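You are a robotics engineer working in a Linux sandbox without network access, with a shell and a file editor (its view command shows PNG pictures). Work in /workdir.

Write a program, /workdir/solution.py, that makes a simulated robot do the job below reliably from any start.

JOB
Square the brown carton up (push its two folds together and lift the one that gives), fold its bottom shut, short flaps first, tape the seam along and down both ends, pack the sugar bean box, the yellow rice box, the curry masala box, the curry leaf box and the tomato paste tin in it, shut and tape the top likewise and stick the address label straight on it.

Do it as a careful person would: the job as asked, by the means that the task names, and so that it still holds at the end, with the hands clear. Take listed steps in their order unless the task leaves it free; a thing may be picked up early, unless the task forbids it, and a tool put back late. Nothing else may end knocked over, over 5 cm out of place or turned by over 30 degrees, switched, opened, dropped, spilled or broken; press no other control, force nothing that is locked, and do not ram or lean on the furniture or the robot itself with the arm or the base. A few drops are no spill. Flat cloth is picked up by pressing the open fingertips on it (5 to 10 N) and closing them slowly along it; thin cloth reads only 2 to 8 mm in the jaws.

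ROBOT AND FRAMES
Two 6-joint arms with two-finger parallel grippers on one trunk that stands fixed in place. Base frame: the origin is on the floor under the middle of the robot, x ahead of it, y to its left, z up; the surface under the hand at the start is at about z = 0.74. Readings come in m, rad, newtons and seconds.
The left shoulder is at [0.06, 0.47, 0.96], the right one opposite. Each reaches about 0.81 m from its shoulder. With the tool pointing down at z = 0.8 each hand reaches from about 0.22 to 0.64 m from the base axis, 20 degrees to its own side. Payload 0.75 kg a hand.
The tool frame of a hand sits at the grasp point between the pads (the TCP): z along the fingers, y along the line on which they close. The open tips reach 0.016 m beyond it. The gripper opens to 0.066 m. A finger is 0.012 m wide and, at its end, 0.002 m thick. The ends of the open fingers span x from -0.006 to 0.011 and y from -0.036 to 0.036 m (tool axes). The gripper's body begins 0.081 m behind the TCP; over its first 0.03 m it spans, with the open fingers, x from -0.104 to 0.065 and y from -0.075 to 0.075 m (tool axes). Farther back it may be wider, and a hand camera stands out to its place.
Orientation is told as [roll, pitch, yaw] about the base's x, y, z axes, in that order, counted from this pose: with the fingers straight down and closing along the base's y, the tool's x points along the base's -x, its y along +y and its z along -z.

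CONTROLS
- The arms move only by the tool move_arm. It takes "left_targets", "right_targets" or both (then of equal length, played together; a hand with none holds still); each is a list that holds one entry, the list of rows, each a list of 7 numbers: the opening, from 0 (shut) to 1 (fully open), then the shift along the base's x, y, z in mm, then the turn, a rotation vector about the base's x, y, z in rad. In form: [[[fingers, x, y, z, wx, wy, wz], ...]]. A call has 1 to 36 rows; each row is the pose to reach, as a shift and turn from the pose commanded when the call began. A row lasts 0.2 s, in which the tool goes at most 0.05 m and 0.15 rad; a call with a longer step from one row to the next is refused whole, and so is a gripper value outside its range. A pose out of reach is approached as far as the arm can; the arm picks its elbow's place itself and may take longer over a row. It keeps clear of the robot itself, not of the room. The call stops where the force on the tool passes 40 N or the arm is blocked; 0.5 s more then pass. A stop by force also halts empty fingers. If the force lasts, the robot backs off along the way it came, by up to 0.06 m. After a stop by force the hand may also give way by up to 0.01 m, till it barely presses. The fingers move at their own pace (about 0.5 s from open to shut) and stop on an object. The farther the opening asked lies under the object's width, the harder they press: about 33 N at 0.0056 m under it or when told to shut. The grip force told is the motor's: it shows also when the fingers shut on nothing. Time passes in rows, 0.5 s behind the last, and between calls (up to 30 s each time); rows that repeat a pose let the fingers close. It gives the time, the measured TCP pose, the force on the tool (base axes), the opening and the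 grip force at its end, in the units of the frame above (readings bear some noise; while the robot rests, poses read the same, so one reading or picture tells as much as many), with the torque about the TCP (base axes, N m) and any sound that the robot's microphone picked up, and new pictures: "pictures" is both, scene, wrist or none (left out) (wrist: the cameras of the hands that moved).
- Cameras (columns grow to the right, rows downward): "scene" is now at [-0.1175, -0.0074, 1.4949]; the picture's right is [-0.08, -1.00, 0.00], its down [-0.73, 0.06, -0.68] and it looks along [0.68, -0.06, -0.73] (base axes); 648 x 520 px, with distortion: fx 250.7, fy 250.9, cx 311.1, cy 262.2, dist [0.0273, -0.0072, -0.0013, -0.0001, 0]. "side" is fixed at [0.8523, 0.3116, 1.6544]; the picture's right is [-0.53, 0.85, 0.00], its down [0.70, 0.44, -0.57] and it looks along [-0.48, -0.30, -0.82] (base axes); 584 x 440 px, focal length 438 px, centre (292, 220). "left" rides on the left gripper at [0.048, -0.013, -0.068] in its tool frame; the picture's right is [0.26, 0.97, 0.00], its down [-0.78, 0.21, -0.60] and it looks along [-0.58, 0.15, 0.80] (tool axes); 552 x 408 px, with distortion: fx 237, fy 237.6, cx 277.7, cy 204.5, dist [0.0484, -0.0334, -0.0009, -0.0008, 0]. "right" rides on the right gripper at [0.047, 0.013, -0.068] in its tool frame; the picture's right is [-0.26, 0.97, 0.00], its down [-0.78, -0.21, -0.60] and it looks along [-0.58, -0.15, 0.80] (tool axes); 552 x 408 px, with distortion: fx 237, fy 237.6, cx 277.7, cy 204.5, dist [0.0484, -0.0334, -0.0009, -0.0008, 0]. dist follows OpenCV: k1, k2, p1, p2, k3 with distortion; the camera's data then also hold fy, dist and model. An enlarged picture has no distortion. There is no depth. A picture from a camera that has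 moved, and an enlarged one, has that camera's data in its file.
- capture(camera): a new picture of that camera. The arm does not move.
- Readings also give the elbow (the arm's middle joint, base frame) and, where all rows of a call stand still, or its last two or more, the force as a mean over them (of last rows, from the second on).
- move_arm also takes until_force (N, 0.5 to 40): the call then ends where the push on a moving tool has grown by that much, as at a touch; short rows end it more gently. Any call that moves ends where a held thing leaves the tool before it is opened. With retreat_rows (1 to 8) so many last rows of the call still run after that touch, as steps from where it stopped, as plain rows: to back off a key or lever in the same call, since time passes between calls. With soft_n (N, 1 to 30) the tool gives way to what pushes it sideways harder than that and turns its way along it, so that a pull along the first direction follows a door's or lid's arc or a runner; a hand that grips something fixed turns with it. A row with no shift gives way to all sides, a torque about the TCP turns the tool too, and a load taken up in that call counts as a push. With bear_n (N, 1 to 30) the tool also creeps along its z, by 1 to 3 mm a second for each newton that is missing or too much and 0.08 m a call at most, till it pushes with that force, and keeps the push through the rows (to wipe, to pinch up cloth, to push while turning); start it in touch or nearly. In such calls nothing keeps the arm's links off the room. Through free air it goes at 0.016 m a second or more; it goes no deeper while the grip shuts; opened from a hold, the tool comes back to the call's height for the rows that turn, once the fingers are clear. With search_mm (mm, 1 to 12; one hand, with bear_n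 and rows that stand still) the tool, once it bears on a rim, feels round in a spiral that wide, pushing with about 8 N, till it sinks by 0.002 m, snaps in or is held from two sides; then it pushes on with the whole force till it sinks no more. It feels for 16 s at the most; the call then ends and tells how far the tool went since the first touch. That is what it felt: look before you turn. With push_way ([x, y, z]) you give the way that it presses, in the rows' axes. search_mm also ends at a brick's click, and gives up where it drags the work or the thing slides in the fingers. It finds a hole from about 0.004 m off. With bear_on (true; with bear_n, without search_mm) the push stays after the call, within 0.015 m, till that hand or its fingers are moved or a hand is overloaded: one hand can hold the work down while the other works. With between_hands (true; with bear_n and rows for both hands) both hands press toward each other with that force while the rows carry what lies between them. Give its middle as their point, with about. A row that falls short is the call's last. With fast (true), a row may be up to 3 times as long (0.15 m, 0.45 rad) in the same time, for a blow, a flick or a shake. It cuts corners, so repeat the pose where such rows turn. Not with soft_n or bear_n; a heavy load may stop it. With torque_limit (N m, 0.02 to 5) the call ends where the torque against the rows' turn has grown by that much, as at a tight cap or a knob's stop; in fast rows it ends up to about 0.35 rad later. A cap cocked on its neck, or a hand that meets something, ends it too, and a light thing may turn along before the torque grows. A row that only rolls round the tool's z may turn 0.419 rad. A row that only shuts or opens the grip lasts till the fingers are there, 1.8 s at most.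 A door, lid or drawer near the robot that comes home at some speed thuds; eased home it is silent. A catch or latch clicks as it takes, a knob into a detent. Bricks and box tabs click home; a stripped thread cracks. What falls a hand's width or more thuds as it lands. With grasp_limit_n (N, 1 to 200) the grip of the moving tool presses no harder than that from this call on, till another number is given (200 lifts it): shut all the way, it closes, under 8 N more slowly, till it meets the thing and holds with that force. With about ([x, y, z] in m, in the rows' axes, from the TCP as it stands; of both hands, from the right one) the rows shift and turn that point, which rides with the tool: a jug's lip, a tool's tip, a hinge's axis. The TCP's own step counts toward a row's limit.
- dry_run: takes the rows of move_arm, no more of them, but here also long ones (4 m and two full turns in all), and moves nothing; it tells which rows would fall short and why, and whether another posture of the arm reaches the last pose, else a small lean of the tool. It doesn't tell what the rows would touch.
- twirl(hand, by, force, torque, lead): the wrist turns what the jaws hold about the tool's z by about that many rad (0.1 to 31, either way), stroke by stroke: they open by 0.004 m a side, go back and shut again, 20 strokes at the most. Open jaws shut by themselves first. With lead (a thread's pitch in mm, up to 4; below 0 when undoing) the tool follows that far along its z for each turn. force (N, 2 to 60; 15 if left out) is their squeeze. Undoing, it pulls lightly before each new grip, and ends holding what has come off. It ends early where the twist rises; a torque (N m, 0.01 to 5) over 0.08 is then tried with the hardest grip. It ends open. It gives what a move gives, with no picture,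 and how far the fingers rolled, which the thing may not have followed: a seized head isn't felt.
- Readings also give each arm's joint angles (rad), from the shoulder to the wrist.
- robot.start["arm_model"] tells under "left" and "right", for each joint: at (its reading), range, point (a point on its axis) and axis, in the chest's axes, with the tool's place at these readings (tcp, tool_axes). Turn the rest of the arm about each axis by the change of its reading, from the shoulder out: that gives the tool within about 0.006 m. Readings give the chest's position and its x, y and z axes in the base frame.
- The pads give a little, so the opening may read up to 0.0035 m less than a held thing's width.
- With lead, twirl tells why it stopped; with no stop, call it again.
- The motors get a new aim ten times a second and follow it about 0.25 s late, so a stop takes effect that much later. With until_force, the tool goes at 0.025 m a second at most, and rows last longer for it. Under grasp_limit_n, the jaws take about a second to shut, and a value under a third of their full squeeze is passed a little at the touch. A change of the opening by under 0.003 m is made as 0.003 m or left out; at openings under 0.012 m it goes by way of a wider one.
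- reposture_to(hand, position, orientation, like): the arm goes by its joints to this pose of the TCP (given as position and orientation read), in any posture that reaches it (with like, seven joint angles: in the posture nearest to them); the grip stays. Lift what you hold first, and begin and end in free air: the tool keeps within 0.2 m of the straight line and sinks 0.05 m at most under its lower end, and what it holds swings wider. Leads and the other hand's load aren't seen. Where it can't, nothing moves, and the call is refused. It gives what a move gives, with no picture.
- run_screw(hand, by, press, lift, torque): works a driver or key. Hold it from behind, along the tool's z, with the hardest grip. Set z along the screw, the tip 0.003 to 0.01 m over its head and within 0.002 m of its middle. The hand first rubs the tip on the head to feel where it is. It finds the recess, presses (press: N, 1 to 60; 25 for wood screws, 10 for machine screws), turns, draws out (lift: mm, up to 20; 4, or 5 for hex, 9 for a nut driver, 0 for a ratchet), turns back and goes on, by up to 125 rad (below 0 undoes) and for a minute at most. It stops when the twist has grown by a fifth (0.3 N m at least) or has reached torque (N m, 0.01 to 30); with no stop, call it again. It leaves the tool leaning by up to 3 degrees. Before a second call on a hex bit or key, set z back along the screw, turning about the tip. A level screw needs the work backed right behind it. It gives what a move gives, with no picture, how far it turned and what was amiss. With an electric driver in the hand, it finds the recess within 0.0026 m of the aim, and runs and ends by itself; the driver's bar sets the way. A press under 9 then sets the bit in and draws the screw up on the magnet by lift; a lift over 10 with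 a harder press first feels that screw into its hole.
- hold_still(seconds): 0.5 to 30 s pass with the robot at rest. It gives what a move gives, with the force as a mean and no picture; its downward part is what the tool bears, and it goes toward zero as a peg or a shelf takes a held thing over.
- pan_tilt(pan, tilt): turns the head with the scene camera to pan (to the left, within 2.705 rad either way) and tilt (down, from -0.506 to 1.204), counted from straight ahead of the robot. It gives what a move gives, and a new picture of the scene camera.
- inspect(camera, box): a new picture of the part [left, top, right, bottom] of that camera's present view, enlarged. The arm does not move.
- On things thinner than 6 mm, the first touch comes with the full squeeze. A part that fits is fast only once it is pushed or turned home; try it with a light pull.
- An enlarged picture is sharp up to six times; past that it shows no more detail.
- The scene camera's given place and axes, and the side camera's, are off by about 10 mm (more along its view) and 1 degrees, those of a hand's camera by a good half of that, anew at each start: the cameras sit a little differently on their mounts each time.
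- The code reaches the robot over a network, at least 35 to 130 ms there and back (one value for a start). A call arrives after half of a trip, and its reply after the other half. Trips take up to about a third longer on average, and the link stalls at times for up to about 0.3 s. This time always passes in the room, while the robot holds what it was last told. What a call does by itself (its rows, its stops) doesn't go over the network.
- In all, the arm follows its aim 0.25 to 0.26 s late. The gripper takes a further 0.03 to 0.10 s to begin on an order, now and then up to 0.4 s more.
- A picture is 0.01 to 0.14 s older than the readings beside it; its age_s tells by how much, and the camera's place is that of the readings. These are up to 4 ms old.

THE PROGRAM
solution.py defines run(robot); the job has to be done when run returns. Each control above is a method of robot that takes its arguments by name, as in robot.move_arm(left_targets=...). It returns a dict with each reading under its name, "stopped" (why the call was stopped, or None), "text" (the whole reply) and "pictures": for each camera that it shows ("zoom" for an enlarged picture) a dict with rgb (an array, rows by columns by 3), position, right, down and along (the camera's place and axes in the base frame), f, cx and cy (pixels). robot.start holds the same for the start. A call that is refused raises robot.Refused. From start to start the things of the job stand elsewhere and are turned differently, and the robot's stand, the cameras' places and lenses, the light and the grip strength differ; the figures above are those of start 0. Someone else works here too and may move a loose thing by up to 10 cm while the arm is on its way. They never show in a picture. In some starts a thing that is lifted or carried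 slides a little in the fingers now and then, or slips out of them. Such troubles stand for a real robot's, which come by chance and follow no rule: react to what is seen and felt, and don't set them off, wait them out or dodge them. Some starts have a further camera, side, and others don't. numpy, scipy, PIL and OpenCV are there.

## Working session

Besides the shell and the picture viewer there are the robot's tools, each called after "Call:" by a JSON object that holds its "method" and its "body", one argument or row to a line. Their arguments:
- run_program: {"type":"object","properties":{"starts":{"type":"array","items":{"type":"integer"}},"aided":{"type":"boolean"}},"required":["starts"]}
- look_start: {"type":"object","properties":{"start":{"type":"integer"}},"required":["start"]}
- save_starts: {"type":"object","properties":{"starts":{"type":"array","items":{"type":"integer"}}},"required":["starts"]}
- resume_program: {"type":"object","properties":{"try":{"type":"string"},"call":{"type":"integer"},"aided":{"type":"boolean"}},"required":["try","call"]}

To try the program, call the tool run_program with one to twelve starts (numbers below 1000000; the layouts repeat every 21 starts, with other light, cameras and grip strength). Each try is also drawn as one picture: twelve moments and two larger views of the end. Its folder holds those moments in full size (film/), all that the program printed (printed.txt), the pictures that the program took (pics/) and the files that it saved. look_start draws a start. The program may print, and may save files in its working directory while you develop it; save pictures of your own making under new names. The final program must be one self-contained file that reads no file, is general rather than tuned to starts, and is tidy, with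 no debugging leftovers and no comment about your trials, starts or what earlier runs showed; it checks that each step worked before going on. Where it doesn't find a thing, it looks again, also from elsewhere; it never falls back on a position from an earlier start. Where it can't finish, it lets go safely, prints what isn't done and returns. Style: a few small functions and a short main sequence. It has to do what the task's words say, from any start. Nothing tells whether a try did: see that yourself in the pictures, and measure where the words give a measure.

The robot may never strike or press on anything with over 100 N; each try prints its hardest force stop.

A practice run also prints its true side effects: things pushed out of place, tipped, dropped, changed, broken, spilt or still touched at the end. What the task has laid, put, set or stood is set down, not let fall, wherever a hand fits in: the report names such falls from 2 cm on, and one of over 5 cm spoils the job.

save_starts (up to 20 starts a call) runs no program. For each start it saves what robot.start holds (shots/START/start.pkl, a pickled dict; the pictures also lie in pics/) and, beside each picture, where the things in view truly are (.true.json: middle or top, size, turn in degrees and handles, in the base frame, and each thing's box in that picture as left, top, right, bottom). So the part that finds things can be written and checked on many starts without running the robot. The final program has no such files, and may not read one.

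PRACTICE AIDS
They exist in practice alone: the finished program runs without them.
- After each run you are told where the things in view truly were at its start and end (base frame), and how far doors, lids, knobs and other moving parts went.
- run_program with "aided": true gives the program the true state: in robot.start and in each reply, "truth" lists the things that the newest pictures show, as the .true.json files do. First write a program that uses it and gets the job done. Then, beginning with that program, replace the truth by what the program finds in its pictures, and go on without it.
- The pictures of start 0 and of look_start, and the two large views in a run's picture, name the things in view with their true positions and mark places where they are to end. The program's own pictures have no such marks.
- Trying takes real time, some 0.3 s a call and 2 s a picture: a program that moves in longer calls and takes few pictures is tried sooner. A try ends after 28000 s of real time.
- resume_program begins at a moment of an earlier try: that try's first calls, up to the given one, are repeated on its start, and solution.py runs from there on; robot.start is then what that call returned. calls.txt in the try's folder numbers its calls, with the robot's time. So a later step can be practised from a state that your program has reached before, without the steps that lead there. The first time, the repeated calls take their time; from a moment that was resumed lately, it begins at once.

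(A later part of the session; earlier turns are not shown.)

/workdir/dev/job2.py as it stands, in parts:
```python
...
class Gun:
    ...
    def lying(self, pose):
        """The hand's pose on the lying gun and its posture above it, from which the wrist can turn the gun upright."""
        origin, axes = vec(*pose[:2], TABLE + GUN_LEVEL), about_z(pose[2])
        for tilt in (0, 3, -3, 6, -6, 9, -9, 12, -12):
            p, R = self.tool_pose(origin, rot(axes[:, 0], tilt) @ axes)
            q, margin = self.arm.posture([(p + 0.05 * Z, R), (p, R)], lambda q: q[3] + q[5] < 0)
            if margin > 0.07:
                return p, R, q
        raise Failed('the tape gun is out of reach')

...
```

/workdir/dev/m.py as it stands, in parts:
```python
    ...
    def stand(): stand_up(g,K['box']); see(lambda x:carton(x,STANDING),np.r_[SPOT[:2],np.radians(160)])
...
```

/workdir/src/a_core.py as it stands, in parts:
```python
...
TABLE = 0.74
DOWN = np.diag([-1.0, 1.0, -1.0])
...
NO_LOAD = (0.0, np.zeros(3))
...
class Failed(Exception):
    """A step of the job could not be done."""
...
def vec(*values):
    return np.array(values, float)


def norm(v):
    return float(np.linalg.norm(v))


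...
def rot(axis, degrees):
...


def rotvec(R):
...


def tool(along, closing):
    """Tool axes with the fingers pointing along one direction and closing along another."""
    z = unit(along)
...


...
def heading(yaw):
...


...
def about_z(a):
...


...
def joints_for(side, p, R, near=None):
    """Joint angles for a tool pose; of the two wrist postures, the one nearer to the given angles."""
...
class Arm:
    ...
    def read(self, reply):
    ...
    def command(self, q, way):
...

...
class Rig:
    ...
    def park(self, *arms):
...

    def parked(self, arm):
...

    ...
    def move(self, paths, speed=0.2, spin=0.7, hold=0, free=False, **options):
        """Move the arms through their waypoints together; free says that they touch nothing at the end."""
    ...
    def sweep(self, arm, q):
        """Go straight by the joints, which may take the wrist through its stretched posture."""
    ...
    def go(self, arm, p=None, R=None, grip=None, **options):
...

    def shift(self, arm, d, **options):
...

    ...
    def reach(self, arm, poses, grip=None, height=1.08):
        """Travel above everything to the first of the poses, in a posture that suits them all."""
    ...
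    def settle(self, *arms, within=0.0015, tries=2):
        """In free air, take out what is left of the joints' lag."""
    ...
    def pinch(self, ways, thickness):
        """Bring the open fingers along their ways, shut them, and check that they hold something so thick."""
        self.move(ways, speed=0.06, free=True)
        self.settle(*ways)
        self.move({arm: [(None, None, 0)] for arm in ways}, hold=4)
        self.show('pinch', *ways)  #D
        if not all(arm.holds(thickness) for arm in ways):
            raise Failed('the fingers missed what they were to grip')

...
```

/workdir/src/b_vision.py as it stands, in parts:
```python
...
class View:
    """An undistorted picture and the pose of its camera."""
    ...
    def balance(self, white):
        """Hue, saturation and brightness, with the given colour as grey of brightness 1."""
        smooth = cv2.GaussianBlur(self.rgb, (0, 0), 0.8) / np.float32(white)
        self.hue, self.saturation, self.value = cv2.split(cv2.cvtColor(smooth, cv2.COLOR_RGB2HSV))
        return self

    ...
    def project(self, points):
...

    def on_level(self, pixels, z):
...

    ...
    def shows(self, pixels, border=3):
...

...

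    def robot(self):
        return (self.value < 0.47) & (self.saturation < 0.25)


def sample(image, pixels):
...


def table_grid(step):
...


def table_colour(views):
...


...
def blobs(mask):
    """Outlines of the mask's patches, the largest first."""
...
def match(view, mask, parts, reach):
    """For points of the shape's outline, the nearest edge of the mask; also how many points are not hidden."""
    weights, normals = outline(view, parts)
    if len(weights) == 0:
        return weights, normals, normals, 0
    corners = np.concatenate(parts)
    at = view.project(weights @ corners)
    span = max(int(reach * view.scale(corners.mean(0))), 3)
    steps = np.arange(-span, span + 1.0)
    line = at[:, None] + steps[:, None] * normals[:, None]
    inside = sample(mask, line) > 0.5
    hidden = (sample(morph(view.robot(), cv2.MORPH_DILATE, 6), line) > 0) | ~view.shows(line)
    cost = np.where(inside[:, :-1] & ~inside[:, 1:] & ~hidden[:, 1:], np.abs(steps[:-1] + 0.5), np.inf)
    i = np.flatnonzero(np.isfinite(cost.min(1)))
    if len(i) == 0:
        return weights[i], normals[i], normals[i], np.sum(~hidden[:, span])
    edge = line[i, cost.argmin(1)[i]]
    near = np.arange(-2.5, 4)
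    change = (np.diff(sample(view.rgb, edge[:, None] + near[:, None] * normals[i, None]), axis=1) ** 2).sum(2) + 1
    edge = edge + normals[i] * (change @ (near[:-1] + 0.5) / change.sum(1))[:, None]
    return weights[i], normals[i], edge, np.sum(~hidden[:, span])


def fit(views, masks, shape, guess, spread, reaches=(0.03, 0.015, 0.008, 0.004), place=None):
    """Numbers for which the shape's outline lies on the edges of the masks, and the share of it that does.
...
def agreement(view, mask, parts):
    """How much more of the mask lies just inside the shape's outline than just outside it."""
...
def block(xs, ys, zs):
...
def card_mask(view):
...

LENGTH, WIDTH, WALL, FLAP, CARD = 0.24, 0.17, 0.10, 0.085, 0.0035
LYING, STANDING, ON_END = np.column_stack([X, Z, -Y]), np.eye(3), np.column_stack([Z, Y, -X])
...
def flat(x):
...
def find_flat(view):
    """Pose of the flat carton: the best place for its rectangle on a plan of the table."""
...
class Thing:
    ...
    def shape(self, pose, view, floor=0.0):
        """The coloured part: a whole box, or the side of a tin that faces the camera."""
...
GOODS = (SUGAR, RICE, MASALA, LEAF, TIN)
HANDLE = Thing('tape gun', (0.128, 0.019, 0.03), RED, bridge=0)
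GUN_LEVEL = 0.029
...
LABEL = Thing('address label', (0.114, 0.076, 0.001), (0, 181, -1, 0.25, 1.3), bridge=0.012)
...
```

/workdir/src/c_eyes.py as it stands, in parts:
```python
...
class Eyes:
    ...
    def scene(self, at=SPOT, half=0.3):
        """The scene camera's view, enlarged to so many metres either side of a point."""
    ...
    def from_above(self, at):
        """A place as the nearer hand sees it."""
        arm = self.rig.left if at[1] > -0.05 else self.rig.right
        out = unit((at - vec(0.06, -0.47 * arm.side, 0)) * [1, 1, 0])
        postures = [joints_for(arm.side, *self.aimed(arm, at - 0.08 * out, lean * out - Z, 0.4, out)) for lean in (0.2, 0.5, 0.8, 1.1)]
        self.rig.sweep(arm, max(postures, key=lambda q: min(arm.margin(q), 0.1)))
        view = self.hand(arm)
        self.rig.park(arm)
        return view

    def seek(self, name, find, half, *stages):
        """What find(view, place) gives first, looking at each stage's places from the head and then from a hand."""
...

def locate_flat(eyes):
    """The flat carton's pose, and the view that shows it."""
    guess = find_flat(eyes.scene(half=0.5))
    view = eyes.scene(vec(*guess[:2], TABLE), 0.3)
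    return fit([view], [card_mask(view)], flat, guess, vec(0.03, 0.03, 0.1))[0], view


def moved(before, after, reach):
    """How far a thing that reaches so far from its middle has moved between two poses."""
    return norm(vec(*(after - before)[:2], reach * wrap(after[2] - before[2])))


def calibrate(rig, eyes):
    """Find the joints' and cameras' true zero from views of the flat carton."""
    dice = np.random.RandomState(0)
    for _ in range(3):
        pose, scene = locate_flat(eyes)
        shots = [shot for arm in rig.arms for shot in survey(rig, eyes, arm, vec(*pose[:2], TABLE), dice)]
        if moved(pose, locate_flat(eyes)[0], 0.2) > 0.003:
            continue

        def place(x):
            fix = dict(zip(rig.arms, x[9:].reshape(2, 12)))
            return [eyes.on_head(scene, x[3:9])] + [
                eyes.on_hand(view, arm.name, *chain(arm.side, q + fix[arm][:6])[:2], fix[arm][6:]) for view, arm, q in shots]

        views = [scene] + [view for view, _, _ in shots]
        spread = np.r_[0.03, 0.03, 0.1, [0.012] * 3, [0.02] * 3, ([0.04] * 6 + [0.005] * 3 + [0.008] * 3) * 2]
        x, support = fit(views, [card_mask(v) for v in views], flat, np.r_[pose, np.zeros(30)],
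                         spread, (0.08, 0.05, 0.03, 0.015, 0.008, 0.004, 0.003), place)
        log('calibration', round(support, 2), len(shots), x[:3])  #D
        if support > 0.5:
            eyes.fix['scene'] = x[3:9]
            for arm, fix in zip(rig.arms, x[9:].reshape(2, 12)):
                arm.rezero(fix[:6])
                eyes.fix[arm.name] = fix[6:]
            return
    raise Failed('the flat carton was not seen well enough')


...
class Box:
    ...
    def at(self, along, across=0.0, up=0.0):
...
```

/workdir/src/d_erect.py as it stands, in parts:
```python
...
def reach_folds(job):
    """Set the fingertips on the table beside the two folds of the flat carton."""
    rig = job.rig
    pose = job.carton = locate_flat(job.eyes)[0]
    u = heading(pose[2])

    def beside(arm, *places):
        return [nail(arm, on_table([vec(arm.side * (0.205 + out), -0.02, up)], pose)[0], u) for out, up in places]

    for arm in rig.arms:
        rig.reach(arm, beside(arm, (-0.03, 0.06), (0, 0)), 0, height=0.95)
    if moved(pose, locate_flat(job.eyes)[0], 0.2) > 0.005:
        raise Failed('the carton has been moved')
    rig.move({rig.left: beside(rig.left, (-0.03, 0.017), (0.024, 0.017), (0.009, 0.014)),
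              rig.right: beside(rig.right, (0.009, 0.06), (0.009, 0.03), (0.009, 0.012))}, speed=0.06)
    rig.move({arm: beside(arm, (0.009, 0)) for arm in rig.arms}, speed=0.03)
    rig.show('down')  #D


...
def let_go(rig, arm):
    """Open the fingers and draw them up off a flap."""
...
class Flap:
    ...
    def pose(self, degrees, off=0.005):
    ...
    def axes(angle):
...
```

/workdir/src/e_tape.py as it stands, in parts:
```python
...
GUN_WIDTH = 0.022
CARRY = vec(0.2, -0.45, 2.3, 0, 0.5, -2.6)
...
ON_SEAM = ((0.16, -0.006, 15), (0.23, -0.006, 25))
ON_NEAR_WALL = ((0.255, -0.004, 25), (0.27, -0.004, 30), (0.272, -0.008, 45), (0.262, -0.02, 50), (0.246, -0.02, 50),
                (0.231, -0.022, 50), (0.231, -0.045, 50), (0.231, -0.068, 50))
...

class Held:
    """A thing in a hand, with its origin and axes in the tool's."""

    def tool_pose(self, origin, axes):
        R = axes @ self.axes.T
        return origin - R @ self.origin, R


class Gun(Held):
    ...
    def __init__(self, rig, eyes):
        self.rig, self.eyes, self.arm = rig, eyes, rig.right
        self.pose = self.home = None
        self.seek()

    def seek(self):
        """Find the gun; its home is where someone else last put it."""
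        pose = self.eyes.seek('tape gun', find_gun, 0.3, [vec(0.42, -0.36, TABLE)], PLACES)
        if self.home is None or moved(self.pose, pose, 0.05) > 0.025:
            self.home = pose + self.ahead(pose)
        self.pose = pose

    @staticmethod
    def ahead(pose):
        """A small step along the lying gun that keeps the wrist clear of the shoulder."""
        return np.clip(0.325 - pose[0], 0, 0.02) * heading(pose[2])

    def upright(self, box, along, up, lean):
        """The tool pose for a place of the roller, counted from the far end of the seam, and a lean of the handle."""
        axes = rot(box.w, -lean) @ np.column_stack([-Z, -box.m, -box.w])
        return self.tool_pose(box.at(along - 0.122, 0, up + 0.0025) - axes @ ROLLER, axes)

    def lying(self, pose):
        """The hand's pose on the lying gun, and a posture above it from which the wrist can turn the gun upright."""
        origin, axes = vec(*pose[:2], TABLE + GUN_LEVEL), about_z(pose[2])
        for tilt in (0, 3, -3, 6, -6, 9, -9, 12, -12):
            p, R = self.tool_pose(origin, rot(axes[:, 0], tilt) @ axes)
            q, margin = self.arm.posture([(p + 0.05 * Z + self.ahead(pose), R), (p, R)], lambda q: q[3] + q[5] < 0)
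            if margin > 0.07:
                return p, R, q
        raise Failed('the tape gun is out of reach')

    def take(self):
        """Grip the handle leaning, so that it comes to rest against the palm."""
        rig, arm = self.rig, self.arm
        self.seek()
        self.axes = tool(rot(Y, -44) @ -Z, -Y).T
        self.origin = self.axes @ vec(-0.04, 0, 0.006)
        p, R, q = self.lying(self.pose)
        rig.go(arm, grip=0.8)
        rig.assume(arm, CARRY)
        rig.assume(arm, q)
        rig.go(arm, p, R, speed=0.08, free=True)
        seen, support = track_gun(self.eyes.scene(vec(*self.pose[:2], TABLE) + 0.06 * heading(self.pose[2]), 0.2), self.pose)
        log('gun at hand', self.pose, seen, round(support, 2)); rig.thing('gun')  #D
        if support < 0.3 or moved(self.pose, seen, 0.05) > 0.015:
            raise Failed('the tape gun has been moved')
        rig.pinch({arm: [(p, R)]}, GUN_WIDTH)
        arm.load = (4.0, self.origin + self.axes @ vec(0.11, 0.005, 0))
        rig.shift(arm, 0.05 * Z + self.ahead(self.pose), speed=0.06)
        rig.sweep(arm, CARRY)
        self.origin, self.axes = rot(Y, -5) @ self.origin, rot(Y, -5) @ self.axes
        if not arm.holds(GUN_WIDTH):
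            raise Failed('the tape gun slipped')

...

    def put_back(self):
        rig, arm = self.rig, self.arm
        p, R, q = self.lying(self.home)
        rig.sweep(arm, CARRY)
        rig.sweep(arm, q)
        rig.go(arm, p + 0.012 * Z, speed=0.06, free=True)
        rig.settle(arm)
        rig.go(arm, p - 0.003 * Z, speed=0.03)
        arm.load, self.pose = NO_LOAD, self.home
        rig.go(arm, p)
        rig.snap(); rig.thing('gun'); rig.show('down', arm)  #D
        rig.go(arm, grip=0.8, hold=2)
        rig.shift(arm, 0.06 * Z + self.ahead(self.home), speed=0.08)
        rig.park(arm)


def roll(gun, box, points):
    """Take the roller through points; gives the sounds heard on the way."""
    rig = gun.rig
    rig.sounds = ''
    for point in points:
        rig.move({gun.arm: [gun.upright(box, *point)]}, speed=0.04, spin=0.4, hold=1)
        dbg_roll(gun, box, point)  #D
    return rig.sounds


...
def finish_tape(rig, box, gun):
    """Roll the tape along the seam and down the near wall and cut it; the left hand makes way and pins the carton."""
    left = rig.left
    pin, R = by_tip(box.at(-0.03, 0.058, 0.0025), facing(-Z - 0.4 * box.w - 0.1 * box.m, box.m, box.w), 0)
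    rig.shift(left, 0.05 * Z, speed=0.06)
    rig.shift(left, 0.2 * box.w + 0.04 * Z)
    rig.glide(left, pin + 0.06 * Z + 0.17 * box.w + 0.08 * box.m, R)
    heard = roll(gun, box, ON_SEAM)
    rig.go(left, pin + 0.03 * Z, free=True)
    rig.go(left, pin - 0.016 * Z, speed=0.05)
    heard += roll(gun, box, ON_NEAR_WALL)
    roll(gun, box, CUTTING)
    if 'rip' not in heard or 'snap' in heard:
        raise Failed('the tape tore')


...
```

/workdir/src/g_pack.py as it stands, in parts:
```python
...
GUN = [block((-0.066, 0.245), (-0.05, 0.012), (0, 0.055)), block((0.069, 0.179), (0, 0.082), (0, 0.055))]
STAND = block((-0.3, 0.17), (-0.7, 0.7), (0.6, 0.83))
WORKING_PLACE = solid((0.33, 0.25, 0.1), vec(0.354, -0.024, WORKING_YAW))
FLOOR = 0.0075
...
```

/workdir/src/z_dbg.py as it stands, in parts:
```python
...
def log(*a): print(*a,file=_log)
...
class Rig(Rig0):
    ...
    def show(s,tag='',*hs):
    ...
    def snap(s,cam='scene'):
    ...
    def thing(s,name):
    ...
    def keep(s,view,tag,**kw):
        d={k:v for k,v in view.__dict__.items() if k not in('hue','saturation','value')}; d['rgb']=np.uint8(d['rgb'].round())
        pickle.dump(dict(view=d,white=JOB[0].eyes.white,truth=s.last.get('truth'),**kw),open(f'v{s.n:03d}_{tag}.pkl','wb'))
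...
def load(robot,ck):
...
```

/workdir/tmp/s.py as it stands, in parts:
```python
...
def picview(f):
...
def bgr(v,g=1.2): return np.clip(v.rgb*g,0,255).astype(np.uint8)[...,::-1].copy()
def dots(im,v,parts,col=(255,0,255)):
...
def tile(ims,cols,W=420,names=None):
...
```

```bash
cd /workdir && sed -n '/^checkpoint 429/,/^checkpoint/p' runs/070_start1/log.txt | cut -c1-150; sed -n '/^checkpoint 397/,/TROUBLE/p' runs/070_start6/log.txt | cut -c1-150; grep -h "^gun \[" runs/070_start[1256]/log.txt | head -20
```

```text
checkpoint 429 shutting the top 735 cpu 18
gun at hand [ 0.383  -0.3106  0.1272] [ 0.3828 -0.3101  0.1218] 1.0
[435] gun [[0.471, -0.281, 0.769], 8.0, 0]
[437] pinch r p[ 0.424 -0.305  0.762] dp[ 1  1 -1] dR[ 0.1 -0.3  0.3] f[-2 -1  4] w0.0218 q[ 0.6  0.5  2.4 -2.5  0.6 -0.2]
gun [3.1 0.7 1.2] [-0.1 -1.5 -0. ] 0.39
gun [ 1.6 -0.2 -1.5] [0.2 0.8 0.1] 0.78
  446 (-0.016, -0.048, 3) [1. 1. 1.] [-8. 11. -4.] 
  447 (0.012, -0.048, 3) [-20.  -3.   4.] [-10.   9.  -4.] r
  448 (0.012, -0.012, 3) [-19.  -2.   2.] [-5.  1. -8.] r
  449 (0.012, -0.001, 5) [-12.  -1.   5.] [-9.  8.  0.] 
  450 (0.014, 0.002, 8) [0. 3. 6.] [-6.  9.  1.] 
  451 (0.03, -0.006, 10) [-2.  4. 13.] [-5.  9.  2.] r
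  452 (0.08, -0.006, 10) [-2.  5. 13.] [-4.  9.  2.] r
  456 (0.16, -0.006, 15) [-2.  5. 12.] [-1.  7. -1.] rr
  457 (0.23, -0.006, 25) [-5.  6. 11.] [-3. -5.  0.] rr
  460 (0.255, -0.004, 25) [2. 2. 2.] [-3. -7. -6.] 
  461 (0.27, -0.004, 30) [3. 1. 2.] [-3. -7. -5.] 
  462 (0.272, -0.008, 45) [2. 1. 0.] [-4. -6. -4.] 
  463 (0.262, -0.02, 50) [ 1. -1.  0.] [-0.  1. -2.] 
  464 (0.246, -0.02, 50) [ 6. -1. -0.] [ 6.  8. -5.] 
  465 (0.231, -0.022, 50) [15.  1. -2.] [ 9.  8. -5.] 
  466 (0.231, -0.045, 50) [14.  1. -2.] [ 4. -0. -1.] 
  467 (0.231, -0.068, 50) [13.  1. -2.] [ 4. -0. -1.] 
  468 (0.231, -0.068, 44) [15.  6.  3.] [ 8.  6. -4.] 
  469 (0.234, -0.068, 38) [17.  5.  5.] [ 9.  5. -4.] 
  470 (0.238, -0.068, 32) [19.  6.  6.] [ 8.  6. -2.] 
  471 (0.29, -0.055, 35) [2. 2. 2.] [-4. -7. -3.] 
  472 (0.31, 0.03, 50) [ 3. -0.  0.] [-5. -7. -4.] 
[473]  text: ['heard: snap']
[483] gun [[0.481, -0.278, 0.769], 9.0, 0]
[483] down r p[ 0.421 -0.307  0.761] dp[1 0 2] dR[-0.1 -0.5  0.4] f[ 3  2 -4] w0.0218 q[ 0.6  0.5  2.4 -2.7  0.7 -0.1]
see closing [ 0.3899 -0.0323] [158.8  87.1  87.7] 0.94 
[487]  ftf=90 ltf=90 ([0.366, -0.114, 0.792], 159.0, 90)
checkpoint 488 taping the top 842 cpu 19
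checkpoint 397 shutting the top 670 cpu 16
gun at hand [ 0.4336 -0.5083  0.5944] [ 0.4336 -0.5082  0.5935] 0.89
[403] gun [[0.497, -0.446, 0.769], 34.0, 0]
[405] pinch r p[ 0.468 -0.486  0.763] dp[1 0 0] dR[ 0.1 -0.1 -0. ] f[-5  2  4] w0.0218 q[-0.3  0.5  2.3 -1.3 -0.6 -2.6]
gun [0.6 0.7 2.8] [-0.1 -3.4 -0. ] 0.44
gun [ 0.5  0.  -0.1] [-0.   0.7 -0.2] 0.74
  413 (-0.016, -0.048, 3) [-1.  3. -0.] [-8.  9. -4.] 
  414 (0.012, -0.048, 3) [-20.  -3.   2.] [-10.   9.  -3.] r
  415 (0.012, -0.012, 3) [-19.  -3.  -0.] [-6.  1. -8.] r
  416 (0.012, -0.001, 5) [-12.  -0.   5.] [-8.  6. -1.] 
  417 (0.014, 0.002, 8) [-0.  3.  6.] [-6.  9. -0.] 
  418 (0.03, -0.006, 10) [-3.  6. 13.] [-5.  8.  2.] r
  419 (0.08, -0.006, 10) [-5.  5. 14.] [-4.  7.  2.] r
  423 (0.16, -0.006, 15) [-4.  8. 14.] [-2.  8.  3.] rr
  424 (0.23, -0.006, 25) [-9.  7. 14.] [-2. -6.  2.] rr
  427 (0.255, -0.004, 25) [-0.  3.  2.] [-2. -5. -5.] 
  428 (0.27, -0.004, 30) [ 1.  1. -1.] [-3. -7. -5.] 
  429 (0.272, -0.008, 45) [ 1.  1. -0.] [-3. -6. -5.] 
  430 (0.262, -0.02, 50) [ 1. -0. -2.] [ 1.  0. -1.] 
  431 (0.246, -0.02, 50) [ 7.  1. -2.] [ 6.  7. -5.] 
  432 (0.231, -0.022, 50) [15.  2. -4.] [10.  7. -5.] r
[433]  text: ['heard: rip, snap, rip']
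  433 (0.231, -0.045, 50) [14.  3. -5.] [ 6. -0. -1.] rr
  434 (0.231, -0.068, 50) [14.  3. -3.] [ 6. -1.  0.] r
  435 (0.231, -0.068, 44) [18.  7.  3.] [11.  6. -3.] 
  436 (0.234, -0.068, 38) [21.  7.  5.] [11.  5. -3.] 
  437 (0.238, -0.068, 32) [22.  9.  8.] [10.  7. -1.] 
  438 (0.29, -0.055, 35) [ 1.  1. -1.] [-4. -6. -5.] 
[439]  text: ['heard: snap']
  439 (0.31, 0.03, 50) [ 1.  0. -2.] [-5. -7. -5.] 
[449] gun [[0.498, -0.445, 0.769], 34.0, 0]
[449] down r p[ 0.466 -0.489  0.766] dp[2 0 3] dR[ 0.1 -0.5 -0.5] f[ 4 -1 -6] w0.0218 q[-0.4  0.6  2.3 -1.2 -0.8 -2.8]
[452] TROUBLE the tape tore tape_shut:1385 finish_tape:1363
gun [ 3.1  0.6 -0.3] [-0.1 -1.1 -0.1] 0.37
gun [ 0.6 -0.1 -1. ] [ 0.1  0.5 -0. ] 0.59
gun [3.1 0.7 1.2] [-0.1 -1.5 -0. ] 0.39
gun [ 1.6 -0.2 -1.5] [0.2 0.8 0.1] 0.78
gun [2.5 0.7 4. ] [ 0.   4.1 -0. ] 0.42
gun [ 0.7  0.1 -1.5] [ 0.   0.6 -0.1] 0.7
gun [3.4 0.5 0.4] [-0.1 -1.6 -0. ] 0.42
gun [ 1.2 -0.1 -1. ] [ 0.2  1.2 -0.1] 0.84
gun [0.9 0.4 0.5] [-0.1 -2.7  0. ] 0.43
gun [ 1.2 -0.3 -1.1] [ 0.1  1.  -0.1] 0.85
gun [1.4 0.4 1.3] [-0.1 -2.8 -0. ] 0.4
gun [ 0.7 -0.2 -0.9] [ 0.1  0.7 -0.1] 0.85
gun [1.7 0.9 2.4] [-0.1 -0.9  0. ] 0.42
gun [ 0.6 -0.  -2. ] [ 0.   0.8 -0.1] 0.63
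gun [3.4 0.9 2.3] [-0.1 -2.2  0. ] 0.41
gun [ 0.6 -0.3 -1.5] [ 0.1  1.1 -0.2] 0.62
gun [1.7 0.6 1.7] [0.2 2.8 0.2] 0.46
gun [-2.4 -0.1 -0.1] [ 0.1 -1.8 -0.1] 0.63
gun [-0.5  0.7  2.6] [-0.2  2.4  0. ] 0.43
gun [2.9 0.9 1.6] [ 0.1 -0.1  0.1] 0.79
```

```bash
cd /workdir && head -40 runs/070_start3/log.txt | cut -c1-170; ls runs/070_start3/pics | tail -8; cat runs/070_start3/calls.txt | sed -n '66,90p' | cut -c1-150
```

```text
calibration 0.64 24 [ 0.3157 -0.0275 -1.4801]
checkpoint 70 finding the things 81 cpu 5
[80] TROUBLE the carton has been moved attempt:1052 reach_folds:988
[80]  l p[0.277 0.162 0.809] dp[-1  2 -4] dR[ 0.1  0.1 -0.3] f[ 0 -1  2] w0.0 q[0.9 0.3 2.2 0.3 0.5 2.2]
[80]  r p[ 0.313 -0.219  0.815] dp[ 0 -1  2] dR[-0.3 -0.   0.2] f[2 0 2] w0.0 q[0.7 0.2 2.2 0.4 0.6 1.8]
[81]  fbf=0 ftf=0 kbf=0 ktf=0 kw=178 lbf=0 ltf=0 lw=2 ([0.309, 0.06, 0.742], -85.0, 0)
[103] TROUBLE the carton has been moved attempt:1052 reach_folds:988
[103]  l p[0.277 0.16  0.815] dp[-1  0  3] dR[-0.  -0.1 -0.2] f[ 1 -1  2] w0.0 q[0.9 0.3 2.2 0.3 0.5 2.3]
[103]  r p[ 0.312 -0.216  0.81 ] dp[-1  2 -3] dR[0.1 0.3 0.5] f[1 1 2] w0.0 q[0.7 0.3 2.2 0.4 0.6 1.8]
[104]  fbf=0 ftf=0 kbf=0 ktf=0 kw=178 lbf=0 ltf=0 lw=2 ([0.309, 0.06, 0.742], -85.0, 0)
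[126] TROUBLE the carton has been moved attempt:1052 reach_folds:988
[126]  l p[0.278 0.161 0.81 ] dp[-1  1 -2] dR[ 0.4  0.2 -0.4] f[-1  0  3] w0.0 q[0.9 0.3 2.2 0.3 0.5 2.3]
[126]  r p[ 0.313 -0.219  0.815] dp[0 0 2] dR[-0.3  0.   0.5] f[1 0 2] w0.0 q[0.7 0.2 2.2 0.4 0.6 1.8]
[127]  fbf=0 ftf=0 kbf=0 ktf=0 kw=178 lbf=0 ltf=0 lw=2 ([0.309, 0.06, 0.742], -85.0, 0)
[149] TROUBLE the carton has been moved attempt:1052 reach_folds:988
[149]  l p[0.274 0.162 0.811] dp[-4  2 -2] dR[ 0.1  0.  -0.3] f[ 0 -1  1] w0.0 q[0.9 0.3 2.2 0.3 0.5 2.3]
[149]  r p[ 0.309 -0.217  0.814] dp[-5  1  1] dR[-0.1  0.1  0.5] f[ 2 -1  3] w0.0 q[0.7 0.2 2.2 0.4 0.6 1.8]
[150]  fbf=0 ftf=0 kbf=0 ktf=0 kw=178 lbf=0 ltf=0 lw=2 ([0.309, 0.06, 0.742], -85.0, 0)
[172] TROUBLE the carton has been moved attempt:1052 reach_folds:988
[172]  l p[0.28  0.157 0.812] dp[ 1 -3 -1] dR[ 0.1  0.  -0.2] f[1 0 2] w0.0 q[0.9 0.3 2.2 0.3 0.5 2.3]
[172]  r p[ 0.312 -0.217  0.81 ] dp[-1  2 -3] dR[-0.1  0.2  0.3] f[2 0 2] w0.0 q[0.7 0.3 2.2 0.4 0.6 1.8]
[173]  fbf=0 ftf=0 kbf=0 ktf=0 kw=178 lbf=0 ltf=0 lw=2 ([0.309, 0.06, 0.742], -85.0, 0)
[173] TROUBLE the carton has been moved square_up:1056
[173]  l p[0.28  0.157 0.812] dp[ 1 -3 -1] dR[ 0.1  0.  -0.2] f[1 0 2] w0.0 q[0.9 0.3 2.2 0.3 0.5 2.3]
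[173]  r p[ 0.312 -0.217  0.81 ] dp[-1  2 -3] dR[-0.1  0.2  0.3] f[2 0 2] w0.0 q[0.7 0.3 2.2 0.4 0.6 1.8]
[174]  fbf=0 ftf=0 kbf=0 ktf=0 kw=178 lbf=0 ltf=0 lw=2 ([0.309, 0.06, 0.742], -85.0, 0)
FAILED squaring the carton up the carton has been moved
196_zoom.json
196_zoom.png
197_zoom.json
197_zoom.png
198_scene.json
198_scene.png
199_scene.json
199_scene.png
66 81.3 s inspect
67 81.4 s inspect
68 81.5 s inspect
69 81.6 s inspect
70 81.7 s inspect
71 81.8 s inspect
72 82.0 s inspect
73 83.3 s move_arm
74 86.4 s move_arm
75 87.8 s move_arm
76 89.0 s move_arm
77 91.8 s move_arm
78 93.0 s move_arm
79 93.0 s inspect
80 93.3 s inspect
81 93.4 s capture
82 94.6 s move_arm
83 95.8 s move_arm
84 97.1 s move_arm
85 98.5 s move_arm
86 99.9 s move_arm
87 101.3 s move_arm
88 102.6 s move_arm
89 104.0 s move_arm
90 105.5 s move_arm
```

```bash
cd /workdir && grep -h calibration runs/070_start*/log.txt; ls runs/070_start3/pics | grep png | sed -n '55,70p' | tr '\n' ' '; cat > tmp/a.py <<'E'
exec(open('/workdir/tmp/s.py').read())
fs=sorted(glob.glob('/workdir/runs/070_start3/pics/*_zoom.png'))
print(len(fs))
st=pickle.load(open('/workdir/shots/3/start.pkl','rb')); white=table_colour([View(st['pictures']['scene'])])
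ims=[];nm=[]
fs=fs[-20:-16]
for a,b in zip(fs[::2],fs[1::2]):
    v0=picview(a).balance(white); g=find_flat(v0); v=picview(b).balance(white)
    x,s=fit([v],[card_mask(v)],flat,g,vec(.03,.03,.1)); print(a[-12:],g,x,s)
    im=dots(bgr(v),v,flat(x)); cv2.drawContours(im,blobs(card_mask(v)),-1,(0,255,0),1); ims.append(im)
tile(ims,2,640)
E
python3 tmp/a.py
```

```text
calibration 0.78 24 [ 0.4257  0.0382 -1.5786]
calibration 0.8 24 [ 0.374  -0.0937 -1.398 ]
calibration 0.64 24 [ 0.3157 -0.0275 -1.4801]
calibration 0.76 24 [ 0.3702 -0.103  -1.221 ]
calibration 0.76 24 [ 0.4586  0.0054 -1.4065]
calibration 0.81 24 [ 0.3775 -0.1387 -1.4718]
136_zoom.png 137_zoom.png 145_zoom.png 146_zoom.png 147_scene.png 162_zoom.png 163_zoom.png 171_zoom.png 172_zoom.png 173_scene.png 187_zoom.png 188_zoom.png 196_zoom.png 197_zoom.png 198_scene.png 199_scene.png 35
082_zoom.png [ 0.315 -0.02  -1.466] [ 0.304 -0.018 -1.485] 0.620253164556962
092_zoom.png [ 0.33  -0.02  -1.571] [ 0.343 -0.025 -1.594] 0.34657039711191334
```

View /workdir/tmp/m.png

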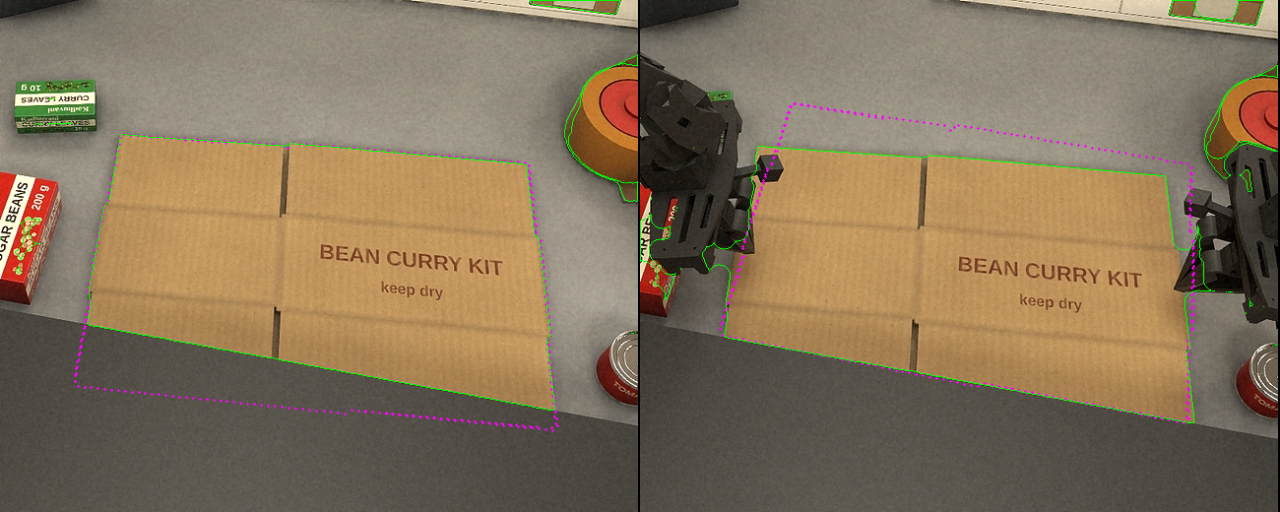

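```bash
cd /workdir && cat > tmp/a.py <<'E'
exec(open('/workdir/tmp/s.py').read())
for n in range(20):
    st=pickle.load(open(f'/workdir/shots/{n}/start.pkl','rb')); v=View(st['pictures']['scene']); v.balance(table_colour([v]))
    P=vec(*[(x,y,.83) for x in (.12,.14) for y in np.linspace(-.2,.2,21)]); px=v.project(P)
    T=table_grid(.01)[10:45,45:95].reshape(-1,3); tv=sample(v.value,v.project(T)); ts=sample(v.saturation,v.project(T)); g=tv[(ts<.2)&(tv>.6)]
    print(n,np.percentile(sample(v.value,px),[10,50,90]),np.percentile(sample(v.saturation,px),[50,90]),np.percentile(g,[2,10,50]), v.position)
E
python3 tmp/a.py
```

```text
0 [0.536 0.633 0.67 ] [0.008 0.014] [0.608 0.623 0.972] [-0.117 -0.007  1.495]
1 [0.52  0.579 0.616] [0.005 0.007] [0.637 0.784 0.933] [-0.119  0.01   1.494]
2 [0.511 0.598 0.611] [0.006 0.012] [0.688 0.809 1.009] [-0.115 -0.003  1.499]
3 [0.524 0.562 0.591] [0.014 0.026] [0.732 0.903 1.017] [-0.131  0.015  1.479]
4 [0.498 0.555 0.586] [0.006 0.009] [0.731 0.859 1.002] [-0.123 -0.001  1.486]
5 [0.538 0.607 0.629] [0.013 0.018] [0.608 0.755 1.018] [-0.12   0.01   1.492]
6 [0.523 0.607 0.64 ] [0.008 0.015] [0.612 0.711 0.977] [-0.113  0.006  1.503]
7 [0.521 0.58  0.601] [0.01  0.016] [0.748 0.911 1.039] [-0.127  0.011  1.484]
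8 [0.563 0.624 0.649] [0.007 0.013] [0.603 0.618 0.964] [-0.123  0.011  1.488]
9 [0.55  0.621 0.663] [0.015 0.027] [0.654 0.877 1.036] [-0.12   0.012  1.492]
10 [0.525 0.583 0.624] [0.013 0.021] [0.604 0.647 1.015] [-0.129 -0.001  1.481]
11 [0.5   0.573 0.593] [0.01  0.016] [0.618 0.712 0.966] [-0.117  0.006  1.496]
12 [0.55  0.627 0.674] [0.032 0.039] [0.609 0.637 0.999] [-0.121  0.005  1.49 ]
13 [0.496 0.578 0.616] [0.006 0.011] [0.632 0.866 1.017] [-0.126 -0.013  1.484]
14 [0.498 0.531 0.557] [0.013 0.019] [0.624 0.712 0.929] [-0.124  0.015  1.487]
15 [0.521 0.602 0.629] [0.016 0.025] [0.61  0.742 0.959] [-0.114  0.005  1.5  ]
16 [0.56  0.601 0.611] [0.034 0.04 ] [0.63  0.764 1.045] [-0.122  0.027  1.494]
17 [0.56  0.605 0.63 ] [0.017 0.026] [0.626 0.771 1.051] [-0.126  0.024  1.488]
18 [0.528 0.579 0.615] [0.006 0.012] [0.626 0.764 0.961] [-0.125  0.015  1.487]
19 [0.533 0.587 0.615] [0.024 0.027] [0.646 0.755 1.007] [-0.123 -0.004  1.486]
```

```bash
cd /workdir && cat > tmp/ck.py <<'E'
exec(open('/workdir/tmp/s.py').read())
class Dummy: pass
def loadck(ck):
    class U(pickle.Unpickler):
        def persistent_load(s,i): return None if i[0] in('robot','none') else {t.name:t for t in (*GOODS,HANDLE,LABEL)}[i[1]] if i[0]=='thing' else globals()[i[1]]
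    return U(open('/workdir/runs/'+ck+'.pkl','rb')).load()[0]
E
cat > tmp/a.py <<'E'
exec(open('/workdir/tmp/ck.py').read())
for n in range(1,7):
    ck=sorted(glob.glob(f'/workdir/runs/070_start{n}/ck*.pkl'),key=lambda f:int(f.split('ck')[-1][:-4]))[0][14:-4]
    job=loadck(ck); g=job.gun; a=g.arm
    g.axes=tool(rot(Y,-44)@-Z,-Y).T; g.origin=g.axes@vec(-.04,0,.006)
    p,R,q=g.lying(g.pose); q=joints_for(1,p,R,q); pr,Rr=a.command(q,np.zeros(6))
    print(n,g.pose,p,pr,np.degrees(rotvec(Rr@R.T)),'motor',pr+Rr@vec(-.104,0,-.13),pr+Rr@vec(-.104,0,-.081),'wrist',pr-.2*Rr[:,2],np.degrees(a.offset))
E
python3 tmp/a.py
```

```text
1 [ 0.383 -0.313  0.16 ] [ 0.423 -0.307  0.763] [ 0.423 -0.298  0.768] [-0.202 -0.299  2.412] motor [ 0.261 -0.331  0.788] [ 0.294 -0.324  0.753] wrist [ 0.286 -0.325  0.911] [-0.686 -0.248  0.156  1.13   0.995  0.688]
2 [ 0.3   -0.477 -0.139] [ 0.34  -0.483  0.763] [ 0.344 -0.491  0.769] [ 0.04  -1.791 -2.552] motor [ 0.181 -0.461  0.786] [ 0.215 -0.467  0.751] wrist [ 0.203 -0.466  0.909] [ 0.895  0.133 -0.042 -1.358 -0.77  -0.458]
3 [ 0.41  -0.362  0.205] [ 0.449 -0.354  0.763] [ 0.458 -0.355  0.774] [-1.565 -2.423  0.99 ] motor [ 0.296 -0.391  0.789] [ 0.331 -0.384  0.755] wrist [ 0.317 -0.382  0.913] [ 0.206  0.09   0.378 -1.397 -0.358  3.623]
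4 [ 0.298 -0.447  0.165] [ 0.337 -0.441  0.763] [ 0.342 -0.466  0.773] [-0.925 -2.376 -6.878] motor [ 0.176 -0.471  0.787] [ 0.212 -0.474  0.754] wrist [ 0.197 -0.455  0.91 ] [ 2.226  0.671 -0.632 -5.014 -1.371  0.401]
5 [ 0.358 -0.445  0.466] [ 0.394 -0.427  0.763] [ 0.396 -0.434  0.769] [-1.315 -1.642 -0.152] motor [ 0.249 -0.509  0.788] [ 0.279 -0.492  0.753] wrist [ 0.275 -0.506  0.911] [ 1.04   0.347 -0.522 -0.665 -0.101  2.203]
6 [ 0.434 -0.511  0.614] [ 0.467 -0.488  0.763] [ 0.474 -0.503  0.774] [-0.033 -1.355 -4.14 ] motor [ 0.332 -0.588  0.792] [ 0.362 -0.571  0.758] wrist [ 0.352 -0.575  0.915] [ 1.225  0.466 -0.18  -2.694 -0.857 -0.096]
```

```bash
cd /workdir && python3 - <<'E'
import re
def sub(f,a,b,c=1):
    s=open('src/'+f).read(); assert a in s,(f,a); open('src/'+f,'w').write(s.replace(a,b,c))
# plate as hidden
sub('b_vision.py','''        """Hue, saturation and brightness, with the given colour as grey of brightness 1."""
        smooth = cv2.GaussianBlur(self.rgb, (0, 0), 0.8) / np.float32(white)
        self.hue, self.saturation, self.value = cv2.split(cv2.cvtColor(smooth, cv2.COLOR_RGB2HSV))
''','''        """Hue, saturation and brightness, with the given colour as grey of brightness 1, and where the robot shows."""
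        smooth = cv2.GaussianBlur(self.rgb, (0, 0), 0.8) / np.float32(white)
        self.hue, self.saturation, self.value = cv2.split(cv2.cvtColor(smooth, cv2.COLOR_RGB2HSV))
        on_stand = self.on_level(np.indices(self.value.shape[::-1]).T, STAND[-1, 2])[..., 0] < STAND[-1, 0] + 0.02
        self.robot = (self.saturation < 0.25) & (self.value < np.where(on_stand, 0.75, 0.47))
''')
sub('b_vision.py','''
    def robot(self):
        return (self.value < 0.47) & (self.saturation < 0.25)
''','')
s=open('src/b_vision.py').read().replace('view.robot()','view.robot'); open('src/b_vision.py','w').write(s)
sub('g_pack.py','STAND = block((-0.3, 0.17), (-0.7, 0.7), (0.6, 0.83))\n','')
sub('b_vision.py','LENGTH, WIDTH, WALL, FLAP, CARD =','STAND = block((-0.3, 0.17), (-0.7, 0.7), (0.6, 0.83))\nLENGTH, WIDTH, WALL, FLAP, CARD =')
sub('z_dbg.py',"('hue','saturation','value')","('hue','saturation','value','robot')")
sub('c_eyes.py','''def locate_flat(eyes):
    """The flat carton's pose, and the view that shows it."""
    guess = find_flat(eyes.scene(half=0.5))
    view = eyes.scene(vec(*guess[:2], TABLE), 0.3)
    return fit([view], [card_mask(view)], flat, guess, vec(0.03, 0.03, 0.1))[0], view
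''','''def locate_flat(eyes):
    """The flat carton's pose, and the view that shows it."""
    guess = find_flat(eyes.scene(half=0.5))
    view = eyes.scene(vec(*guess[:2], TABLE), 0.3)
    return fit([view], [card_mask(view)], flat, guess, vec(0.03, 0.03, 0.1), (0.05, 0.03, 0.015, 0.008, 0.004))[0], view


def still_flat(eyes, pose):
    """Whether the flat carton still lies at a pose."""
    view = eyes.scene(vec(*pose[:2], TABLE), 0.3)
    seen, support = fit([view], [card_mask(view)], flat, pose, vec(0.01, 0.01, 0.05), (0.015, 0.008, 0.004))
    log('still flat', round(moved(pose, seen, 0.2), 4), round(support, 2))  #D
    return support > 0.4 and moved(pose, seen, 0.2) < 0.004
''')
sub('c_eyes.py','if moved(pose, locate_flat(eyes)[0], 0.2) > 0.003:','if not still_flat(eyes, pose):')
sub('d_erect.py','if moved(pose, locate_flat(job.eyes)[0], 0.2) > 0.005:','if not still_flat(job.eyes, pose):')
E
cat > tmp/a.py <<'E'
exec(open('/workdir/tmp/s.py').read())
for n in (1,2,3,4,5,6):
  fs=sorted(glob.glob(f'/workdir/runs/070_start{n}/pics/*_zoom.png'))
  st=pickle.load(open(f'/workdir/shots/{n}/start.pkl','rb')); white=table_colour([View(st['pictures']['scene'])])
  idx=[i for i,f in enumerate(fs) if 75<int(f[-12:-9])<100]
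  fs=[fs[i] for i in idx]
  print([f[-12:-9] for f in fs])
  fs=fs[-4:] if n!=3 else fs[-4:]
  try:
    v0=picview(fs[0]).balance(white); g=find_flat(v0); v=picview(fs[1]).balance(white)
    x,s=fit([v],[card_mask(v)],flat,g,vec(.03,.03,.1),(0.05, 0.03, 0.015, 0.008, 0.004)); 
    v=picview(fs[3]).balance(white)
    x2,s2=fit([v],[card_mask(v)],flat,x,vec(.01,.01,.05),(0.015, 0.008, 0.004)); print(n,g,x,s,x2,s2,moved(x,x2,.2))
  except Exception as e: print(e)
E
python3 tmp/a.py; ls runs/070_start[15]/tape*; python3 mont.py 2>&1 | head -3; cat mont.py | head -20
```

```text
['076', '077', '078', '079', '080', '089', '090']
1 [ 0.4    0.055 -1.571] [ 0.389  0.054 -1.57 ] 0.3667711598746082 [ 0.389  0.054 -1.576] 0.34509803921568627 0.0012562769954872894
['076', '077', '078', '079', '080', '081', '082', '091', '092']
2 [ 0.355 -0.12  -1.414] [ 0.353 -0.111 -1.42 ] 0.46440677966101696 [ 0.355 -0.121 -1.418] 0.4632352941176471 0.009866435202828972
['076', '077', '078', '079', '080', '081', '082', '083', '092', '093']
3 [ 0.315 -0.02  -1.466] [ 0.304 -0.018 -1.486] 0.9789473684210527 [ 0.304 -0.017 -1.486] 0.8903225806451613 0.00021615728011872414
['076', '077', '078', '079', '080', '081', '082', '083', '092', '093']
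4 [ 0.37  -0.1   -1.204] [ 0.364 -0.102 -1.216] 0.6313131313131313 [ 0.362 -0.095 -1.214] 0.7906976744186046 0.0068086465585758295
['076', '077', '078', '080', '089', '090']
5 [ 0.465 -0.02  -1.414] [ 0.458 -0.017 -1.424] 0.7699115044247787 [ 0.458 -0.017 -1.423] 0.6853932584269663 0.0007108514008198571
['076', '077', '078', '079', '080', '081', '082', '083', '084', '085', '095', '096']
6 [ 0.38  -0.16  -1.466] [ 0.375 -0.156 -1.487] 0.8783783783783784 [ 0.375 -0.156 -1.489] 0.8352272727272727 0.0005944409112495511
runs/070_start1/tape211.png
runs/070_start1/tape488.png
runs/070_start1/tape523.png
runs/070_start5/tape213.png
runs/070_start5/tape531.png
runs/070_start5/tape566.png
Traceback (most recent call last):
  File "/workdir/mont.py", line 3, in <module>
    run=sorted(glob.glob('/workdir/runs/*'),key=os.path.getmtime)[-1] if sys.argv[1]=='last' else glob.glob('/workdir/runs/'+sys.argv[1]+'*')[0]
import sys,glob,cv2,numpy as np,os
# mont.py run pattern cols width
run=sorted(glob.glob('/workdir/runs/*'),key=os.path.getmtime)[-1] if sys.argv[1]=='last' else glob.glob('/workdir/runs/'+sys.argv[1]+'*')[0]
fs=[]
for pat in sys.argv[2].split(','): fs+=sorted(glob.glob(run+'/'+(pat if '/' in pat else 'pics/'+pat)+('' if pat.endswith('g') else '*.png')))
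cols=int(sys.argv[3]) if len(sys.argv)>3 else 3; W=int(sys.argv[4]) if len(sys.argv)>4 else 480; H=int(W*.78)
ims=[]
if os.path.exists('/workdir/tmp/m.png'): os.remove('/workdir/tmp/m.png')
for f in fs:
    im=cv2.imread(f)
    if os.environ.get('UP') and os.path.exists(f[:-4]+'.json'):
        import json; c=json.load(open(f[:-4]+'.json')); c=c.get('camera',c) if isinstance(c.get('camera'),dict) else c
        a=np.degrees(np.arctan2(c['right'][2],-c['down'][2]))
        if abs(a)>8 and abs(c['along'][2])<.9: im=cv2.warpAffine(im,cv2.getRotationMatrix2D((im.shape[1]/2,im.shape[0]/2),a,1),im.shape[1::-1])
    k=min(W/im.shape[1],H/im.shape[0]); im=cv2.resize(im,None,fx=k,fy=k,interpolation=cv2.INTER_AREA)
    g=np.clip(110/max(im.mean(),1),1,1.8); im=np.clip(255*(im/255.)**(1/g**.8),0,255).astype(np.uint8)
    c=np.zeros((H,W,3),np.uint8); c[:im.shape[0],:im.shape[1]]=im[:H,:W]
    cv2.putText(c,os.path.basename(f)[:-4],(3,14),0,.5,(0,255,255),1); ims.append(c)
while len(ims)%cols: ims.append(np.zeros((H,W,3),np.uint8))
cv2.imwrite('/workdir/tmp/m.png',np.vstack([np.hstack(ims[i:i+cols]) for i in range(0,len(ims),cols)])); print(run,len(fs))
```

```bash
cd /workdir && cat > tmp/ed.py <<'E'
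def sub(f,a,b,c=1):
    s=open('/workdir/src/'+f).read(); assert a in s,(f,a); open('/workdir/src/'+f,'w').write(s.replace(a,b,c))
def cut(f,a,b,new):
    s=open('/workdir/src/'+f).read(); i=s.index(a); j=s.index(b,i) if b else len(s); open('/workdir/src/'+f,'w').write(s[:i]+new+s[j:])
E
python3 - <<'E'
exec(open('/workdir/tmp/ed.py').read())
cut('c_eyes.py','def locate_flat','def moved','''def locate_flat(eyes, guess=None):
    """The flat carton's pose, and the view that shows it."""
    guess = find_flat(eyes.scene(half=0.5)) if guess is None else guess
    view = eyes.scene(vec(*guess[:2], TABLE), 0.3)
    return fit([view], [card_mask(view)], flat, guess, vec(0.03, 0.03, 0.1), (0.05, 0.03, 0.015, 0.008, 0.004))[0], view


def still_flat(eyes, pose):
    """Whether the flat carton still lies at a pose."""
    seen, view = locate_flat(eyes, pose)
    log('still flat', round(moved(pose, seen, 0.2), 4), round(agreement(view, card_mask(view), flat(seen)), 2))  #D
    return moved(pose, seen, 0.2) < 0.005 and agreement(view, card_mask(view), flat(seen)) > 0.6


''')
sub('a_core.py','''        self.settle(*ways)
        self.move({arm: [(None''','''        self.settle(*ways)
        if any(norm(arm.aim_p - arm.p) > 0.012 for arm in ways):
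            raise Failed('the fingers did not get to what they were to grip')
        self.move({arm: [(None''')
sub('e_tape.py','''            self.home = pose + self.ahead(pose)
''','''            self.home = pose
''')
cut('e_tape.py','    @staticmethod\n    def ahead','    def upright','''    @staticmethod
    def roomy(pose):
        """The pose, moved ahead if the leaning hand would have no room between the gun and the robot's stand."""
        return pose + (0.335 - pose[0]) * heading(pose[2]) if pose[0] < 0.32 else pose

    def slide(self, goal):
        """Pinch the handle from above and slide the gun along the table."""
        if moved(self.pose, goal, 0) > 0.01:
            start, end = ((vec(*pose[:2], TABLE + GUN_LEVEL), about_z(pose[2]) @ DOWN) for pose in (self.pose, goal))
            self.rig.reach(self.arm, [(start[0] + 0.06 * Z, start[1]), start, end], 0.8, height=1.0)
            self.rig.pinch({self.arm: [start]}, GUN_WIDTH)
            self.rig.go(self.arm, *end, speed=0.04)
            let_go(self.rig, self.arm)
            self.pose = goal
            self.seek()
            self.rig.thing('gun')  #D

''')
sub('e_tape.py','p + 0.05 * Z + self.ahead(pose), R','p + 0.05 * Z, R')
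sub('e_tape.py','''        self.seek()
        self.axes =''','''        self.seek()
        self.slide(self.roomy(self.pose))
        self.axes =''')
sub('e_tape.py','0.05 * Z + self.ahead(self.pose), speed','0.05 * Z, speed')
cut('e_tape.py','    def put_back','def roll','''    def put_back(self):
        rig, arm, place = self.rig, self.arm, self.roomy(self.home)
        p, R, q = self.lying(place)
        rig.sweep(arm, CARRY)
        rig.sweep(arm, q)
        rig.go(arm, p + 0.012 * Z, speed=0.06, free=True)
        rig.settle(arm)
        rig.go(arm, p - 0.003 * Z, speed=0.03)
        arm.load, self.pose = NO_LOAD, place
        rig.go(arm, p)
        rig.snap(); rig.thing('gun'); rig.show('down', arm)  #D
        rig.go(arm, grip=0.8, hold=2)
        rig.shift(arm, 0.06 * Z, speed=0.08)
        rig.park(arm)
        self.seek()
        self.slide(self.home)


''')
cut('e_tape.py','ON_NEAR_WALL =','class Held','''ROUND_EDGE = ((0.255, -0.004, 25), (0.27, -0.004, 30), (0.274, -0.008, 45), (0.266, -0.02, 57), (0.248, -0.02, 57))
ON_NEAR_WALL = ((0.229, -0.022, 57), (0.229, -0.045, 57), (0.229, -0.068, 57))
CUTTING = ((0.23, -0.068, 50), (0.231, -0.068, 44), (0.234, -0.068, 38), (0.238, -0.068, 32), (0.29, -0.055, 35), (0.31, 0.03, 50))


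''')
sub('e_tape.py','''    heard += roll(gun, box, ON_NEAR_WALL)
''','''    heard += roll(gun, box, ROUND_EDGE)
    heard += roll(gun, box, ON_NEAR_WALL)
''')
sub('c_eyes.py','''        arm = self.rig.left if at[1] > -0.05 else self.rig.right
''','''        arm = min(self.rig.arms, key=lambda arm: (not self.rig.parked(arm), arm.side * (at[1] + 0.05)))
''')
E
python3 mont.py 070_start5 './tape*g' 6 200; python3 - <<'E'
import cv2,glob,numpy as np
fs=sorted(glob.glob('/workdir/runs/070_start[1256]/tape*.png')); print(fs)
cv2.imwrite('/workdir/tmp/m.png',np.hstack([cv2.resize(cv2.imread(f),None,fx=.55,fy=.55,interpolation=cv2.INTER_AREA) for f in fs]))
E
```

```text
/workdir/runs/070_start5 3
['/workdir/runs/070_start1/tape211.png', '/workdir/runs/070_start1/tape488.png', '/workdir/runs/070_start1/tape523.png', '/workdir/runs/070_start2/tape214.png', '/workdir/runs/070_start5/tape213.png', '/workdir/runs/070_start5/tape531.png', '/workdir/runs/070_start5/tape566.png', '/workdir/runs/070_start6/tape211.png']
```

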